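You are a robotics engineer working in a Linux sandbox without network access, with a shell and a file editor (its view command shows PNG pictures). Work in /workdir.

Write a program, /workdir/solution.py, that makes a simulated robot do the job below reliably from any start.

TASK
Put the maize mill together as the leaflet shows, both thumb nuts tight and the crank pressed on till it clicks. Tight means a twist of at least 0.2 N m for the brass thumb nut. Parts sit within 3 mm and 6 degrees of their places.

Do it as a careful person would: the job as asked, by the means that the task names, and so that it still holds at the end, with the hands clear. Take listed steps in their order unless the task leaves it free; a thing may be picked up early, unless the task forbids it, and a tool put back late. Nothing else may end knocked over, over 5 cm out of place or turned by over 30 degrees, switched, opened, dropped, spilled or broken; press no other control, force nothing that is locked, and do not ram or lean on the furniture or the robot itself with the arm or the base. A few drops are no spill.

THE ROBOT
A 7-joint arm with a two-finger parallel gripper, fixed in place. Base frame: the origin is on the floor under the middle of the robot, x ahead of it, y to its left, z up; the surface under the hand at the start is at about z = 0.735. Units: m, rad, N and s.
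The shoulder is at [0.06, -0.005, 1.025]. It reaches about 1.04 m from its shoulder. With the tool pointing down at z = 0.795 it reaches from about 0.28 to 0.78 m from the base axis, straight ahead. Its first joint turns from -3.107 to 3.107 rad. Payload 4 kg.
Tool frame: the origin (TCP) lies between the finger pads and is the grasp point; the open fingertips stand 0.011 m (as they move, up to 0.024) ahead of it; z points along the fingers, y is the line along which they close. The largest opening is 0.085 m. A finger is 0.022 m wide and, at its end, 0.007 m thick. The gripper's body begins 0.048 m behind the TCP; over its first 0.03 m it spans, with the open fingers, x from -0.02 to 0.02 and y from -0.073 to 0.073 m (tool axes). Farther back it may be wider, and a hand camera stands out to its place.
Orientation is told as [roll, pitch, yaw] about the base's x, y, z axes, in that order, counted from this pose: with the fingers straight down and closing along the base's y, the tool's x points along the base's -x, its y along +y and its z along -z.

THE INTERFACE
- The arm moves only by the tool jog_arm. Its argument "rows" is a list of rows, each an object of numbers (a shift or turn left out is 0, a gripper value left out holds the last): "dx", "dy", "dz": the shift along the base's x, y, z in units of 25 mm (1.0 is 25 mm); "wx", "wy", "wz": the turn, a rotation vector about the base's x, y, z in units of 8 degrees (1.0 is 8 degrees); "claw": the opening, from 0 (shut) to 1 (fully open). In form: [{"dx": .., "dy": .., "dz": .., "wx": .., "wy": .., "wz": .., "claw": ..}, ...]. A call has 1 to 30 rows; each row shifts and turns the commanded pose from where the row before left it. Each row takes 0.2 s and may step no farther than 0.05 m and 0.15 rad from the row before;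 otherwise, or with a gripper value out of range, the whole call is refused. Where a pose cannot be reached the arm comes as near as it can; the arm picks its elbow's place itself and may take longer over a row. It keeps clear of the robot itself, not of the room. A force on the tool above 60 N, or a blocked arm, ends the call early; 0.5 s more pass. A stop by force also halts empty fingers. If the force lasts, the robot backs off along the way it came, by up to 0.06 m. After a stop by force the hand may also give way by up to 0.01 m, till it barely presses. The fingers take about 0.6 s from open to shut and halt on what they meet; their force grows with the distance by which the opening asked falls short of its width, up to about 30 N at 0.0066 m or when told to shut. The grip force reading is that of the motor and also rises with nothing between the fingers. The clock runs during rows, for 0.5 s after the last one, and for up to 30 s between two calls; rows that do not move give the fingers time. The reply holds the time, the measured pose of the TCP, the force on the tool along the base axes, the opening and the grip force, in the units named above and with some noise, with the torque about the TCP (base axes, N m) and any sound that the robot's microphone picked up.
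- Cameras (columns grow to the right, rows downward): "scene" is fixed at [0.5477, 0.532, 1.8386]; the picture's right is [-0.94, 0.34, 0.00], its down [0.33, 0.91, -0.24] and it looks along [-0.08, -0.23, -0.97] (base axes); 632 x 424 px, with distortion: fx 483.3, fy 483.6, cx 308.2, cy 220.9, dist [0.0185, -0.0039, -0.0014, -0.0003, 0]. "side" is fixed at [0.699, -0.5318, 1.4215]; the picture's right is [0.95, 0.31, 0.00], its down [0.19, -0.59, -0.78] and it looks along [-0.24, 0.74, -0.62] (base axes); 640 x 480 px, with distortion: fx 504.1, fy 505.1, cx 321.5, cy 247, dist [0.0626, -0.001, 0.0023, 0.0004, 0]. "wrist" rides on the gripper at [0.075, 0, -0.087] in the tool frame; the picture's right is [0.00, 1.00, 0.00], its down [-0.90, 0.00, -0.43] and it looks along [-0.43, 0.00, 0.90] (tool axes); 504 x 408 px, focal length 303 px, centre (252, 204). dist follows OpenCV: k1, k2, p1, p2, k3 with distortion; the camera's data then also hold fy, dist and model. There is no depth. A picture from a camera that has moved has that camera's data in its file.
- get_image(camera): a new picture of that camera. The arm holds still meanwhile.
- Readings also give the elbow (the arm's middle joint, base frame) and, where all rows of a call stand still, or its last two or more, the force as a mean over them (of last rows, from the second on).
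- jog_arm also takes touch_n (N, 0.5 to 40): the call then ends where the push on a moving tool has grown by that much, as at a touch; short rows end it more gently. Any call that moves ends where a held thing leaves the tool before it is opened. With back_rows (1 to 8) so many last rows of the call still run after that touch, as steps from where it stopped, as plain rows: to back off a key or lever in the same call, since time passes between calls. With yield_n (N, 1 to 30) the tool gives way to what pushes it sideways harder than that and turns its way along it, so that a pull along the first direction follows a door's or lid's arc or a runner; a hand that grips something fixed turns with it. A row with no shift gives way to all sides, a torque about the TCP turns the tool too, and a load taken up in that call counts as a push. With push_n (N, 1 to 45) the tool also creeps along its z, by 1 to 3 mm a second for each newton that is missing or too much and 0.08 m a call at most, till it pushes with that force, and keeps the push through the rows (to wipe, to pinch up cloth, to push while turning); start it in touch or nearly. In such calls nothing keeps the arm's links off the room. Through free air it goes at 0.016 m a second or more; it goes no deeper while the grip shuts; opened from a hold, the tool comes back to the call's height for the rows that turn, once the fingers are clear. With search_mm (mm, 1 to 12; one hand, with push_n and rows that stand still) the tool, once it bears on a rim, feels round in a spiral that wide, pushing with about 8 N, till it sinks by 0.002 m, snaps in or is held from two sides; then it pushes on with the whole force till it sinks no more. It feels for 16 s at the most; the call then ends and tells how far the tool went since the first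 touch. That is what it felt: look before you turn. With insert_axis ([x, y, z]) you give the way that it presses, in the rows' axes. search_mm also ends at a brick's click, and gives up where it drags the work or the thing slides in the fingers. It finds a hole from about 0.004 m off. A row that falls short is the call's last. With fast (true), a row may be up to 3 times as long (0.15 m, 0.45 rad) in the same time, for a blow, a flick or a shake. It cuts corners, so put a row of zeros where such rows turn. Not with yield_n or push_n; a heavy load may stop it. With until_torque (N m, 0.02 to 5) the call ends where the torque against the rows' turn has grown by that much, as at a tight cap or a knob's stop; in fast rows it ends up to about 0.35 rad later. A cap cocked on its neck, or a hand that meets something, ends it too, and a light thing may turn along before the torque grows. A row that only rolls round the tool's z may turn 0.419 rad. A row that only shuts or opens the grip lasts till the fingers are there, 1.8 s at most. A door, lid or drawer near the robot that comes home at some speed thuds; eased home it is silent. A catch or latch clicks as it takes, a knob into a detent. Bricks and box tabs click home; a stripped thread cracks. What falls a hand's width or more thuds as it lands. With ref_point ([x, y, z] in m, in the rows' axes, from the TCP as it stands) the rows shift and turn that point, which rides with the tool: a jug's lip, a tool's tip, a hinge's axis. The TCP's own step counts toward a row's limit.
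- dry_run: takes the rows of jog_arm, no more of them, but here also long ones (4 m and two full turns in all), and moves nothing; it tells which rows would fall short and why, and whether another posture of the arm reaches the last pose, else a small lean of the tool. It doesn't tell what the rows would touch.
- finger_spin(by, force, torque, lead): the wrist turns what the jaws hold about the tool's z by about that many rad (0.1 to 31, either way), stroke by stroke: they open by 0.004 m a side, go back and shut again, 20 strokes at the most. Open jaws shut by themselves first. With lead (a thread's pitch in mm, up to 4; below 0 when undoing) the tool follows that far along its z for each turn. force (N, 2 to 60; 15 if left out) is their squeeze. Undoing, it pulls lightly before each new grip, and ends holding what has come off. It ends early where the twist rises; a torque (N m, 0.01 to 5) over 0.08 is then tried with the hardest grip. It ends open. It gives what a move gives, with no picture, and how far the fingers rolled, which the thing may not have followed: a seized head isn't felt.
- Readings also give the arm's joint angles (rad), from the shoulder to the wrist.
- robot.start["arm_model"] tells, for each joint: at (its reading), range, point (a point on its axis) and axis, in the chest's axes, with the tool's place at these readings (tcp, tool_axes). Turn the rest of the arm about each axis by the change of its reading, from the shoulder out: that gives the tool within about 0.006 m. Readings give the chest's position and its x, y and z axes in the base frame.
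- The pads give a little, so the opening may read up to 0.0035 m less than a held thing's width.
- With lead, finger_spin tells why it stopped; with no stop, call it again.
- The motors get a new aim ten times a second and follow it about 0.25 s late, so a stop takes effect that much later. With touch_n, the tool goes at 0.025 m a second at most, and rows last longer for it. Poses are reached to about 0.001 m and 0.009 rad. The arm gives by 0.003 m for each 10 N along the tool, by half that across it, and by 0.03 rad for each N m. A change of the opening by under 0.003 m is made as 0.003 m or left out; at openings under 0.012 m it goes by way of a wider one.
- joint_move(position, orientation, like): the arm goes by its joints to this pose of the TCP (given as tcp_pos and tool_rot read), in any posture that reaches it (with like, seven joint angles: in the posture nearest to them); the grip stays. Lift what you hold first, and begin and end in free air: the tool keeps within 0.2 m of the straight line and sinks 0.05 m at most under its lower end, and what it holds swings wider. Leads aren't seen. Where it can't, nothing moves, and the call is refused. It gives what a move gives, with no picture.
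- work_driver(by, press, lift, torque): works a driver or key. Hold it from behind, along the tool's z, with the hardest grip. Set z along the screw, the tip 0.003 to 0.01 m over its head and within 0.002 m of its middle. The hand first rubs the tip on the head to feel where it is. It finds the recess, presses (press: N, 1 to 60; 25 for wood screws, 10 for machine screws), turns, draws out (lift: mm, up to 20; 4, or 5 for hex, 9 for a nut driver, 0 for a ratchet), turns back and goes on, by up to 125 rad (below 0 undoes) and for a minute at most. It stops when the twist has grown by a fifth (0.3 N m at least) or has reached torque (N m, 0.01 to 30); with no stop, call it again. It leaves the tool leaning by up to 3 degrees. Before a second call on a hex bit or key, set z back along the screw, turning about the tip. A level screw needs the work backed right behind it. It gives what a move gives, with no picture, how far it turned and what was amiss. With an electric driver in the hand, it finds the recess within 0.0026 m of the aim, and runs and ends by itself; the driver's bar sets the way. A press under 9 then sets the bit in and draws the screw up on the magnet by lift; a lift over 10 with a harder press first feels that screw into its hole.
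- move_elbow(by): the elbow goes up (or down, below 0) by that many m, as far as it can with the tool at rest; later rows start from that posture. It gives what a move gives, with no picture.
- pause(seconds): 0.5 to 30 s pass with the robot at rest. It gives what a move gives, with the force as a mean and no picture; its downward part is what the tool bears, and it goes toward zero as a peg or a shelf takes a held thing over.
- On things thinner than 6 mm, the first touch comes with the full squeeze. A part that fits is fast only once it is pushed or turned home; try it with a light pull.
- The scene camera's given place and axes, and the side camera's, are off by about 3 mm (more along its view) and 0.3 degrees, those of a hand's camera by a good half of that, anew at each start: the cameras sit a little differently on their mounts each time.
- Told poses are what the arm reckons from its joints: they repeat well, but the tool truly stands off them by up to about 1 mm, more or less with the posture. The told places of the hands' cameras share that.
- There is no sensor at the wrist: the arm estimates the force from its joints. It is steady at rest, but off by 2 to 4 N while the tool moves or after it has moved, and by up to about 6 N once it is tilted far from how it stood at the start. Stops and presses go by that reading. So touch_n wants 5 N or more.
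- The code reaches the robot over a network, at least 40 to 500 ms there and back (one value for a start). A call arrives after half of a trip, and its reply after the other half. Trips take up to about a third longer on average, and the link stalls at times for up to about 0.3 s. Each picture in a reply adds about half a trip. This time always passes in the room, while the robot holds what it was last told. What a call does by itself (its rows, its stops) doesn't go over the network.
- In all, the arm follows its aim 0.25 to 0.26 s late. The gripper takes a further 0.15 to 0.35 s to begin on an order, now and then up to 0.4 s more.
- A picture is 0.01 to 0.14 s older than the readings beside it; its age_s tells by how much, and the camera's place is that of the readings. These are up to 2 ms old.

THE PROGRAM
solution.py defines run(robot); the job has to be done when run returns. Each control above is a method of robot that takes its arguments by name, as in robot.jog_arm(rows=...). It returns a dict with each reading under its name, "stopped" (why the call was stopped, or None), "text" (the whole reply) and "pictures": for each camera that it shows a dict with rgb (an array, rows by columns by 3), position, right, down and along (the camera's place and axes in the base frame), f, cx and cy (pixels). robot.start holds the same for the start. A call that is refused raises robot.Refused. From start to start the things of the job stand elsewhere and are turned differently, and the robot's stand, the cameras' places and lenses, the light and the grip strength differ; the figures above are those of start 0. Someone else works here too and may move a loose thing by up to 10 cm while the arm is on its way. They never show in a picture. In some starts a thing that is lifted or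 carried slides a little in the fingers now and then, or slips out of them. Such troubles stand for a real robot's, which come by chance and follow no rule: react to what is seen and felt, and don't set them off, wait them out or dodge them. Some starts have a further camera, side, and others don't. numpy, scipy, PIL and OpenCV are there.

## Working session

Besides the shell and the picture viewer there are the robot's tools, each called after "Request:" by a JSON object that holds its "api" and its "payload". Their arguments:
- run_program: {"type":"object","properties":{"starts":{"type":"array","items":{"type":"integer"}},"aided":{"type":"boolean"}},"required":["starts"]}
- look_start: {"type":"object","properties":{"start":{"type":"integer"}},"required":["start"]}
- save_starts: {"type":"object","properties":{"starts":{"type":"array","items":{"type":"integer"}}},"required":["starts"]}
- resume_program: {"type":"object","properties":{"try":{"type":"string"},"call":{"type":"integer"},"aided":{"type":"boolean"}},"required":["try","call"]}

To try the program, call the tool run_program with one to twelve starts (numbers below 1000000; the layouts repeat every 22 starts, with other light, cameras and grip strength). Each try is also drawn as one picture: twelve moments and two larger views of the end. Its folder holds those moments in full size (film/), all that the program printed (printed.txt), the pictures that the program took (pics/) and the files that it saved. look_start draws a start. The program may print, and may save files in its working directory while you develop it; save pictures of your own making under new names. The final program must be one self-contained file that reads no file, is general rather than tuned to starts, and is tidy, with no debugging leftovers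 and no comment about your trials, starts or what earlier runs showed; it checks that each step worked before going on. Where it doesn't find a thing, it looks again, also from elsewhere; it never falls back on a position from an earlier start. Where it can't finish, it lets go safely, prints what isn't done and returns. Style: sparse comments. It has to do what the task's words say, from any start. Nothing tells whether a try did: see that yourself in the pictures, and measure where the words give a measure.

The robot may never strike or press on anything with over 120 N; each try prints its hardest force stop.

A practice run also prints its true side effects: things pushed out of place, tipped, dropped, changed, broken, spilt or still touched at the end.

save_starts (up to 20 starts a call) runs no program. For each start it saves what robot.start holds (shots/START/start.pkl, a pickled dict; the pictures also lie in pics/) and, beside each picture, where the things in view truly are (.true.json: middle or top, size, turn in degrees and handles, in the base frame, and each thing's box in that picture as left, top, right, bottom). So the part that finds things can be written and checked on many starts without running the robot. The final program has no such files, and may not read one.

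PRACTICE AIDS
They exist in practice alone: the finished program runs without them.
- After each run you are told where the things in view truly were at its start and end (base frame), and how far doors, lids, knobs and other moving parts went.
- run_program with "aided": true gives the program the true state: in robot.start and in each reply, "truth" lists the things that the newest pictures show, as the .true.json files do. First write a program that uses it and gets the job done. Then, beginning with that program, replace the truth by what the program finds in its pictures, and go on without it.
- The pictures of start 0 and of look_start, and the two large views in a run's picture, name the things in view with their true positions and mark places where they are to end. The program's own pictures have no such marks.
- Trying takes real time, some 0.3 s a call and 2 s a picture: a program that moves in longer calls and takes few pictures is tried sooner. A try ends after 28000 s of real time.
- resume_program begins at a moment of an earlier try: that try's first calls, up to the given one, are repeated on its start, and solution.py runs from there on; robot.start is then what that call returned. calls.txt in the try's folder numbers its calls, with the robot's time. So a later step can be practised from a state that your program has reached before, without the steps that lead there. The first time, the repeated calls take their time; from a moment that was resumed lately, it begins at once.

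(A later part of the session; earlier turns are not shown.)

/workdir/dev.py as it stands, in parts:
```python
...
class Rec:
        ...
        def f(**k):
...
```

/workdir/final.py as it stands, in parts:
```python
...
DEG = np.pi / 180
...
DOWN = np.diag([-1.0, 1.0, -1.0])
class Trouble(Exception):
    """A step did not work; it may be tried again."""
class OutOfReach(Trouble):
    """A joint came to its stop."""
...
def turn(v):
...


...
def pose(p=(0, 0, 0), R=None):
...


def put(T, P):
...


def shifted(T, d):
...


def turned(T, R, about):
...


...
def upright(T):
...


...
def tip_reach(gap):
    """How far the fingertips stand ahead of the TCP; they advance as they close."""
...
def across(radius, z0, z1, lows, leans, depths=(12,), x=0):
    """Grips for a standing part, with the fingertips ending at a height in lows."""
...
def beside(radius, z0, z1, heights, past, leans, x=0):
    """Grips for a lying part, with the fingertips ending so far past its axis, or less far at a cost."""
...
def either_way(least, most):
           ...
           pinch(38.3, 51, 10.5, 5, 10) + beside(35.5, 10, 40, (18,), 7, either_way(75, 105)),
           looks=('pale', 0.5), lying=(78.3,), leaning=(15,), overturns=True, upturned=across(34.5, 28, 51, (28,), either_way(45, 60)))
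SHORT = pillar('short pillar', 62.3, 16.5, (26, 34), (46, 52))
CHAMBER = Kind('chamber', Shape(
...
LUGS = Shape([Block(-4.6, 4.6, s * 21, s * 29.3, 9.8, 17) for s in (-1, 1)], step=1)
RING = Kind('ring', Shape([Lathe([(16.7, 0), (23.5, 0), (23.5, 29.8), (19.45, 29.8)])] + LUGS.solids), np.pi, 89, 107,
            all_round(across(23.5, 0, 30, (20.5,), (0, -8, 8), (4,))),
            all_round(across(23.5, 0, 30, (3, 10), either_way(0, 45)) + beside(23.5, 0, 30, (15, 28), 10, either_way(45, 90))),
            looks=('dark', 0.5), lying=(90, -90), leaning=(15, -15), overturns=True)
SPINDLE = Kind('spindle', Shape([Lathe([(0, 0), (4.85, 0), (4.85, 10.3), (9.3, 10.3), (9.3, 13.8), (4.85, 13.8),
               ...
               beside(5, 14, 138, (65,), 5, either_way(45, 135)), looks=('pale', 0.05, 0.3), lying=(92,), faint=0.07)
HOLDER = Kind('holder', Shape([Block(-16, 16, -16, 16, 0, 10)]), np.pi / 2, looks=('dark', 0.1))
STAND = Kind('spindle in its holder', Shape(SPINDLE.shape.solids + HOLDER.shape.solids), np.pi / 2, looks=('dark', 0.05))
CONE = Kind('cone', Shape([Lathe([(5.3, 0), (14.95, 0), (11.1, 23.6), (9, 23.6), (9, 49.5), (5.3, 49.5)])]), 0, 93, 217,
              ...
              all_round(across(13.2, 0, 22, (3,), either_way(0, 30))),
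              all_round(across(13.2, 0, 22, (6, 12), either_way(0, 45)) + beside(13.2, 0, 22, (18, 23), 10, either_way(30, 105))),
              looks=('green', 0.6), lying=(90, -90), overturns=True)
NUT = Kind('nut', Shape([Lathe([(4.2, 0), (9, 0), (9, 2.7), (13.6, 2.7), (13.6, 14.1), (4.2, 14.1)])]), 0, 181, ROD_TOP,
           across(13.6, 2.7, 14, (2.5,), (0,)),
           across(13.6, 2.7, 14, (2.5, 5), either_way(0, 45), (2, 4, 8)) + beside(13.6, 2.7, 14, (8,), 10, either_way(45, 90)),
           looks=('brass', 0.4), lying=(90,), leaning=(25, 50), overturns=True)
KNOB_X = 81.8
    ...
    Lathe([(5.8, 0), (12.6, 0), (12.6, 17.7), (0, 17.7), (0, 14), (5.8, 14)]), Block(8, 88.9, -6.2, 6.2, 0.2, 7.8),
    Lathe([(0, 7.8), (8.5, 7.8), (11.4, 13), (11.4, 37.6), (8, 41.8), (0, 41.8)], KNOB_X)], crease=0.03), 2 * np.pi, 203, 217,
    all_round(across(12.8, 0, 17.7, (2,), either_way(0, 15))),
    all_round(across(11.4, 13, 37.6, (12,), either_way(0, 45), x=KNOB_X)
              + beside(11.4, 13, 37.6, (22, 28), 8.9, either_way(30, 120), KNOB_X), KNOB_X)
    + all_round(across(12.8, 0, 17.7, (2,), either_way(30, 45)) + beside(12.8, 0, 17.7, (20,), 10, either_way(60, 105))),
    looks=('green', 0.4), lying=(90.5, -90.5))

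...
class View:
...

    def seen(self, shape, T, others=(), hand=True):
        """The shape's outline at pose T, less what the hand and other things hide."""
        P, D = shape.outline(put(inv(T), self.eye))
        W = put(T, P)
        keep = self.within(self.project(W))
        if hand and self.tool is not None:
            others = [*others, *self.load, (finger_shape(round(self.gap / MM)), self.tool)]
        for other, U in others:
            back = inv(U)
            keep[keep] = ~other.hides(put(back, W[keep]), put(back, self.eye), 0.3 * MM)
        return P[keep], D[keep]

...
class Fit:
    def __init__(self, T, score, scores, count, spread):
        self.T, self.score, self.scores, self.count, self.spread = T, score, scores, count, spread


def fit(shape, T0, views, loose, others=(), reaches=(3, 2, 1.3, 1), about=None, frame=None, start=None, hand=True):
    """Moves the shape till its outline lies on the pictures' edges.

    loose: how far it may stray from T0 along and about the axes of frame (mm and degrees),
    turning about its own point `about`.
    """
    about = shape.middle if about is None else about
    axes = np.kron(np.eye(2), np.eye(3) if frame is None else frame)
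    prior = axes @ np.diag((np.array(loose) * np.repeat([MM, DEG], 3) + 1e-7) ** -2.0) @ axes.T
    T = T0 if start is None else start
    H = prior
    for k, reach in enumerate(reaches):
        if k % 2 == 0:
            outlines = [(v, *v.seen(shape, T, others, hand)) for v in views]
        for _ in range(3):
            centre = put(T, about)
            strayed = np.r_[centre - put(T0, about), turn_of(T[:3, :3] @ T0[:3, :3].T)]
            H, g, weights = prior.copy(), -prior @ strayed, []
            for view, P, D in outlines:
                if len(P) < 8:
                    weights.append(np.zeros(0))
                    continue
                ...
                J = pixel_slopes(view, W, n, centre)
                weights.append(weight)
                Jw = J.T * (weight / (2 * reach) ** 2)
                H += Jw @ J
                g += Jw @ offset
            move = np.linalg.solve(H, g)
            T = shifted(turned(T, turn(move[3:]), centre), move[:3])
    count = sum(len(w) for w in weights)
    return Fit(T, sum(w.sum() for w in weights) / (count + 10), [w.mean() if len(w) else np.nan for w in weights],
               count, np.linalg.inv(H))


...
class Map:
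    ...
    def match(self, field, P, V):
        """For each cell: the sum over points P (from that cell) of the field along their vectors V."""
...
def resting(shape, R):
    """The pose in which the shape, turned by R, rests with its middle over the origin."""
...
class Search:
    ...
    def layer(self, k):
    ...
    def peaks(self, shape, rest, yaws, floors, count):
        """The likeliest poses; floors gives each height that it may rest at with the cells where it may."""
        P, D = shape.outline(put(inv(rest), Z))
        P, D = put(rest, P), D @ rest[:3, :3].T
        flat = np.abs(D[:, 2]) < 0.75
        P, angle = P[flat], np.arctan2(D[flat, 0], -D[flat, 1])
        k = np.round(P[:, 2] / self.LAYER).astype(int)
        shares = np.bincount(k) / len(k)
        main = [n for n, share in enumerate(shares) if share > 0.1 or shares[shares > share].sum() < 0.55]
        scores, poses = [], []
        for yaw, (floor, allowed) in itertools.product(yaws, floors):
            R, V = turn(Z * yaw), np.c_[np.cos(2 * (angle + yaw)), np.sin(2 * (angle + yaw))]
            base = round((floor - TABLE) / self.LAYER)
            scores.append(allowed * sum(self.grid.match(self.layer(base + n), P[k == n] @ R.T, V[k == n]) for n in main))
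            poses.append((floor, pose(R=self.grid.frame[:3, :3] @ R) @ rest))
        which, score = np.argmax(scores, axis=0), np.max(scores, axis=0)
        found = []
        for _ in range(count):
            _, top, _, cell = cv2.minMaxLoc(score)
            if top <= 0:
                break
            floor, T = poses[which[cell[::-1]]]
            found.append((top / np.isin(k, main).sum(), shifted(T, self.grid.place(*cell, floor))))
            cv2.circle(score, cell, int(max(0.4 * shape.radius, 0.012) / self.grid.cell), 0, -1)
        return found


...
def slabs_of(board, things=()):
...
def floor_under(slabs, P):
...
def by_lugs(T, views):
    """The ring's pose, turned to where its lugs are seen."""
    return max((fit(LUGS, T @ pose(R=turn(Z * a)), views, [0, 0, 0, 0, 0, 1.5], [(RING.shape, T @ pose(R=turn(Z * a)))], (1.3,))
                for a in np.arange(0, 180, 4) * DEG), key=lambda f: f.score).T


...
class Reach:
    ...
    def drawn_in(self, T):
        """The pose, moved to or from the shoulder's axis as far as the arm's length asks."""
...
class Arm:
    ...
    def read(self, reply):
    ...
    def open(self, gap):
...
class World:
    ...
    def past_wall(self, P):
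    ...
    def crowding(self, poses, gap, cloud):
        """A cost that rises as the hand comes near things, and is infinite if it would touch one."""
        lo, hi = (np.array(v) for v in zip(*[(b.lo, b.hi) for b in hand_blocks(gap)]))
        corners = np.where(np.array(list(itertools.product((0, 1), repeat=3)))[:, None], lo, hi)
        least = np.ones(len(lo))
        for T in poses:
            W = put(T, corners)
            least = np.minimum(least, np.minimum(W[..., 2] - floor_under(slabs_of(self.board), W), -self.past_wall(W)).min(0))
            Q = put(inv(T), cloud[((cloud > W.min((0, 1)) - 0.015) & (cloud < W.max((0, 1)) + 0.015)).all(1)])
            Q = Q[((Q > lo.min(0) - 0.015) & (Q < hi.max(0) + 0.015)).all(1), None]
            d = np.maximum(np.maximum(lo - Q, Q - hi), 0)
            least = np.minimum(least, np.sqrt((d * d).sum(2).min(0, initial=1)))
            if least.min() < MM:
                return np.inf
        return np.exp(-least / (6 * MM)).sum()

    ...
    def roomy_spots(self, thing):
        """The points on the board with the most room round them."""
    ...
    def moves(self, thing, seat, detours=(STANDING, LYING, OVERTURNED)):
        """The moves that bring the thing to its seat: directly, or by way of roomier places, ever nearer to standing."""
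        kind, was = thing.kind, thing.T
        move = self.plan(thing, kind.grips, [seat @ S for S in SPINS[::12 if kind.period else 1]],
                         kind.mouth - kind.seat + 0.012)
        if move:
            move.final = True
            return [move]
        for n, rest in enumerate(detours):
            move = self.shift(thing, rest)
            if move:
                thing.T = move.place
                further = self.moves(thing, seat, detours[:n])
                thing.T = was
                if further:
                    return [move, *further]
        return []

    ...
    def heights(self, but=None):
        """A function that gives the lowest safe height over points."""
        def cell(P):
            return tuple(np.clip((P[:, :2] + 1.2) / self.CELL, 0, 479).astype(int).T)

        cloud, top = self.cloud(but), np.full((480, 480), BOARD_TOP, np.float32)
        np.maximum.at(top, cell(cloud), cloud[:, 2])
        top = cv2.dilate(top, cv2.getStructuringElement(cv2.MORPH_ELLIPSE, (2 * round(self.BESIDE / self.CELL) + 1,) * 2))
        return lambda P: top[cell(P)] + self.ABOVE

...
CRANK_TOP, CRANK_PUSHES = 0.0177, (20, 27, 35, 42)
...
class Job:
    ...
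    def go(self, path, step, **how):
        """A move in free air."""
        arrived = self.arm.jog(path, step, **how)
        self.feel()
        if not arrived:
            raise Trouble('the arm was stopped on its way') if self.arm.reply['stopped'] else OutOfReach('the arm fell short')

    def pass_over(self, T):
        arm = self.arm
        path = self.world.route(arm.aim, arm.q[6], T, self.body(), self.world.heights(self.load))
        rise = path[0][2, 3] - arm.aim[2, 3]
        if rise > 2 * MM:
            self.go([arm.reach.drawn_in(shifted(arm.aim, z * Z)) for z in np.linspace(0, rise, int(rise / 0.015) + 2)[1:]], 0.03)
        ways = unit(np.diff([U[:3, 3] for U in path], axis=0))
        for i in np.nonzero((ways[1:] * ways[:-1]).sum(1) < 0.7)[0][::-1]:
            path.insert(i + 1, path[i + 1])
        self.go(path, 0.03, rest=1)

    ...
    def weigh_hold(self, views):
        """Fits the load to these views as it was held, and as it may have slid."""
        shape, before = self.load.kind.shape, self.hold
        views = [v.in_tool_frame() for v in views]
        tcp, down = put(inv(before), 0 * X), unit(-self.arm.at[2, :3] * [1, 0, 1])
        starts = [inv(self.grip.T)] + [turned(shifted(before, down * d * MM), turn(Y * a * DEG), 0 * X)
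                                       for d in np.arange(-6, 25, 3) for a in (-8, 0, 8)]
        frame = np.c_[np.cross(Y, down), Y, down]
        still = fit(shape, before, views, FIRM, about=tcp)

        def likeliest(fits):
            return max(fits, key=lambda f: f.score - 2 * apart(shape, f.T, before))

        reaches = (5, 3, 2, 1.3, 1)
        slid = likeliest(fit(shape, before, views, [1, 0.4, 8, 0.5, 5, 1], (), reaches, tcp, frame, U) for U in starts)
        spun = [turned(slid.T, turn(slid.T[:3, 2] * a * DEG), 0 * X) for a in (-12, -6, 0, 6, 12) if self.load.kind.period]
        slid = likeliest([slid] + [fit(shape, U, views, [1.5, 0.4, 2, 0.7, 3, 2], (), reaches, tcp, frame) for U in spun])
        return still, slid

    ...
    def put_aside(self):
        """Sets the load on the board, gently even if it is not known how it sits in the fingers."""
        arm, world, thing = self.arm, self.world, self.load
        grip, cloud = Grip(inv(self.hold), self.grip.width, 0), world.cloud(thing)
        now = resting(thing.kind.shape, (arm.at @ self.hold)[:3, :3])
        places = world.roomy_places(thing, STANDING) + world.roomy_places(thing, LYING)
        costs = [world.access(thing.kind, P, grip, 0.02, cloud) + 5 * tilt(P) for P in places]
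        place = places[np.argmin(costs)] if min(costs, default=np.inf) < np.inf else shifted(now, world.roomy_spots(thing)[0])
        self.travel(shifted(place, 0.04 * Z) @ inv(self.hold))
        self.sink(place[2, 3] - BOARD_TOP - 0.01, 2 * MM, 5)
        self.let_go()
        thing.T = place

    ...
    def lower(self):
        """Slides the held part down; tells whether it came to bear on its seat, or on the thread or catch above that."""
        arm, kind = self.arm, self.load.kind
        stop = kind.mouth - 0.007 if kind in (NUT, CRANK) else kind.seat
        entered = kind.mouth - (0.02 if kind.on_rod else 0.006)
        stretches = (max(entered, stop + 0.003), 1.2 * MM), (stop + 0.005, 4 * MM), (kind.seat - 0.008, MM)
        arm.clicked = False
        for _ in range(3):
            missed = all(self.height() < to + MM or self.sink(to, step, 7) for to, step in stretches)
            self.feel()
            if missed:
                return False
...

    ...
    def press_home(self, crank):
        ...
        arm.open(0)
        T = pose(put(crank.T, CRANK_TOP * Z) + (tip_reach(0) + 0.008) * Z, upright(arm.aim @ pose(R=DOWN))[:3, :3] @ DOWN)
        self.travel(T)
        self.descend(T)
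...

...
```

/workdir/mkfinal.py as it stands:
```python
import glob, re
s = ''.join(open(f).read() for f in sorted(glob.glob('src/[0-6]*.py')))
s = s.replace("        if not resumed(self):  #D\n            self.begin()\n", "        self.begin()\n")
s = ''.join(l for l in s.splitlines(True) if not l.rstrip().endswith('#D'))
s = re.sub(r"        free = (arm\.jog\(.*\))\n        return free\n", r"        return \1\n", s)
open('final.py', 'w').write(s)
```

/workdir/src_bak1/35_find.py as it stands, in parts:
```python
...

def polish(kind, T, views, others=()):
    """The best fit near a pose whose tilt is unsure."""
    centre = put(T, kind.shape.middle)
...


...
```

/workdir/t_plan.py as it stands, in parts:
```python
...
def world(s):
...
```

```bash
cd /workdir && python - <<'E'
import re
def ed(p,*pairs):
    s=open(p).read()
    for a,b in pairs:
        assert s.count(a)==1,(p,a,s.count(a))
        s=s.replace(a,b)
    open(p,'w').write(s)
ed('src/30_view.py',
 ("others=(), hand=True):\n        \"\"\"The shape's outline","others=()):\n        \"\"\"The shape's outline"),
 ("if hand and self.tool is not None:","if self.tool is not None:"),
 ("scores, count, spread):","scores, count):"),
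 ("self.T, self.score, self.scores, self.count, self.spread = T, score, scores, count, spread","self.T, self.score, self.scores, self.count = T, score, scores, count"),
 (", start=None, hand=True):",", start=None):"),
 ("others, hand))","others))"),
 ("    H = prior\n",""),
 ("""    return Fit(T, sum(w.sum() for w in weights) / (count + 10), [w.mean() if len(w) else np.nan for w in weights],
               count, np.linalg.inv(H))""","""    scores = [w.mean() if len(w) else np.nan for w in weights]
    return Fit(T, sum(w.sum() for w in weights) / (count + 10), scores, count)"""))
ed('src/25_kinds.py',
 ("leaning=(15,), overturns=True, upturned=across(34.5","leaning=(15,),\n           overturns=True, upturned=across(34.5"),
 ("(3, 10), either_way(0, 45)) + beside(23.5","(3, 10), either_way(0, 45))\n                      + beside(23.5"),
 ("np.pi / 2, looks=('dark', 0.05))","np.pi / 2,\n             looks=('dark', 0.05))"),
 ("(6, 12), either_way(0, 45)) + beside(13.2","(6, 12), either_way(0, 45))\n                        + beside(13.2"),
 ("(2, 4, 8)) + beside(13.6","(2, 4, 8))\n           + beside(13.6"),
 ("crease=0.03), 2 * np.pi, 203, 217,\n    all_round","crease=0.03),\n    2 * np.pi, 203, 217, all_round"),
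 ("either_way(30, 45)) + beside(12.8","either_way(30, 45))\n                + beside(12.8"))
ed('src/35_find.py',
 ("            scores.append(allowed * sum(self.grid.match(self.layer(base + n), P[k == n] @ R.T, V[k == n]) for n in main))\n",
  "            score = sum(self.grid.match(self.layer(base + n), P[k == n] @ R.T, V[k == n]) for n in main)\n            scores.append(allowed * score)\n"),
 ("""    return max((fit(LUGS, T @ pose(R=turn(Z * a)), views, [0, 0, 0, 0, 0, 1.5], [(RING.shape, T @ pose(R=turn(Z * a)))], (1.3,))
                for a in np.arange(0, 180, 4) * DEG), key=lambda f: f.score).T""",
  """    poses = [T @ pose(R=turn(Z * a)) for a in np.arange(0, 180, 4) * DEG]
    fits = [fit(LUGS, U, views, [0, 0, 0, 0, 0, 1.5], [(RING.shape, U)], (1.3,)) for U in poses]
    return max(fits, key=lambda f: f.score).T"""))
ed('src/50_plan.py',
 ("            least = np.minimum(least, np.minimum(W[..., 2] - floor_under(slabs_of(self.board), W), -self.past_wall(W)).min(0))\n",
  "            room = np.minimum(W[..., 2] - floor_under(slabs_of(self.board), W), -self.past_wall(W))\n            least = np.minimum(least, room.min(0))\n"),
 ("The moves that bring the thing to its seat: directly, or by way of roomier places, ever nearer to standing.","The moves that bring the thing to its seat, directly or by way of roomier places."),
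 ("        top = cv2.dilate(top, cv2.getStructuringElement(cv2.MORPH_ELLIPSE, (2 * round(self.BESIDE / self.CELL) + 1,) * 2))\n",
  "        size = 2 * round(self.BESIDE / self.CELL) + 1\n        top = cv2.dilate(top, cv2.getStructuringElement(cv2.MORPH_ELLIPSE, (size, size)))\n"))
ed('src/60_job.py',
 ("raise Trouble('the arm was stopped on its way') if self.arm.reply['stopped'] else OutOfReach('the arm fell short')",
  "raise Trouble('the arm was stopped') if self.arm.reply['stopped'] else OutOfReach('the arm fell short')"),
 ("            self.go([arm.reach.drawn_in(shifted(arm.aim, z * Z)) for z in np.linspace(0, rise, int(rise / 0.015) + 2)[1:]], 0.03)\n",
  "            heights = np.linspace(0, rise, int(rise / 0.015) + 2)[1:]\n            self.go([arm.reach.drawn_in(shifted(arm.aim, z * Z)) for z in heights], 0.03)\n"),
 ("""        spun = [turned(slid.T, turn(slid.T[:3, 2] * a * DEG), 0 * X) for a in (-12, -6, 0, 6, 12) if self.load.kind.period]
        slid = likeliest([slid] + [fit(shape, U, views, [1.5, 0.4, 2, 0.7, 3, 2], (), reaches, tcp, frame) for U in spun])
""","""        if self.load.kind.period:
            spun = [turned(slid.T, turn(slid.T[:3, 2] * a * DEG), 0 * X) for a in (-12, -6, 0, 6, 12)]
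            fits = [fit(shape, U, views, [1.5, 0.4, 2, 0.7, 3, 2], (), reaches, tcp, frame) for U in spun]
            slid = likeliest([slid, *fits])
"""),
 ("""        now = resting(thing.kind.shape, (arm.at @ self.hold)[:3, :3])
""",""),
 ("""        place = places[np.argmin(costs)] if min(costs, default=np.inf) < np.inf else shifted(now, world.roomy_spots(thing)[0])
""","""        if min(costs, default=np.inf) < np.inf:
            place = places[np.argmin(costs)]
        else:
            place = shifted(resting(thing.kind.shape, (arm.at @ self.hold)[:3, :3]), world.roomy_spots(thing)[0])
"""),
 ("Slides the held part down; tells whether it came to bear on its seat, or on the thread or catch above that.","Slides the held part down; tells whether it came to bear on its seat, its thread or its catch."),
 ("""        T = pose(put(crank.T, CRANK_TOP * Z) + (tip_reach(0) + 0.008) * Z, upright(arm.aim @ pose(R=DOWN))[:3, :3] @ DOWN)
""","""        plumb = upright(arm.aim @ pose(R=DOWN))[:3, :3] @ DOWN
        T = pose(put(crank.T, CRANK_TOP * Z) + (tip_reach(0) + 0.008) * Z, plumb)
"""))
E
grep -n "hand" lib.py show.py | head; sh build.sh && python mkfinal.py && awk 'length>120' final.py; python -c "import final"; grep -nE "note\(|keep\(|LOG|#D|resumed|skip\(|open\(" final.py | grep -v "arm.open\|def open"; grep -n "#" final.py | grep -v "# ----"
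```

```text
lib.py:8:def overlay(view,items,box=None,scale=4,g=0.7,hand=True,size=None):
lib.py:11:        P,D=view.seen(sh,T,[i for i in items if i[1] is not T],hand); pts.append(view.project(put(T,P)))
456:# The leaflet's order, each with the side of the mill that it goes to.
858:    return max(fits, key=lambda f: f.score + 0.06 * (f.T[2, 2] < -0.5))  # upside down, more edges have to be found
956:        self.failed = []  # poses that the arm did not get to after all
1021:        self.offset = np.zeros(3)  # between the readings and the places told with the pictures
1182:    WALL = 0.32  # from the board's middle
1385:NUT_TORQUE, PITCH = 0.3, 1.25  # N m, mm
1387:FIRM = [0.3, 0.3, 0.3, 0.2, 0.15, 0.5]  # how far a held part strays unless it slides: mm and degrees
1388:# What each part slides into or onto, and how closely it has to follow that rather than the mill's axis.
1390:# Rows of pictures over the board: the row's y, the tool's lean and twist, each picture's x.
1404:        self.load = self.grip = self.hold = None  # the thing in the fingers, its grip, its pose in the tool's frame
1407:    # -- moving
1473:    # -- looking
1591:            # Edges behind the load can pass for a slide, but they shift when the hand does.
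1650:        play = 4 * MM if kind.on_rod else 2.4 * MM  # a rod holds a part closer than the eye can tell
1656:    # -- handling
1799:    # -- the steps
```

```bash
cd /workdir && sed -i 's/,hand); pts/); pts/' lib.py && cp final.py solution.py && cp final.py final_A.py && cp -r src src_bak6 && ls stress resume.json stop_at 2>&1 | head -3; md5sum solution.py; tail -25 solution.py
```

```text
ls: cannot access 'stress': No such file or directory
ls: cannot access 'resume.json': No such file or directory
ls: cannot access 'stop_at': No such file or directory
f36758e7404b5b8b527c603e930288ee  solution.py
        while self.todo:
            self.fit_part(*self.todo[0])
            self.todo.pop(0)

    def withdraw(self):
        """Leaves the hand empty and clear of everything."""
        try:
            if self.holds():
                self.put_aside()
        finally:
            if self.grip:
                self.let_go()
        if self.world:
            self.travel(shifted(self.arm.aim, 0.05 * Z))


def run(robot):
    job = Job(robot)
    for stage in (job.work, job.withdraw):
        try:
            stage()
        except (Trouble, robot.Refused) as trouble:
            print('Stopped:', trouble)
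    if job.todo:
        print('Not fitted:', ', '.join(kind.name for kind, _ in job.todo))
```

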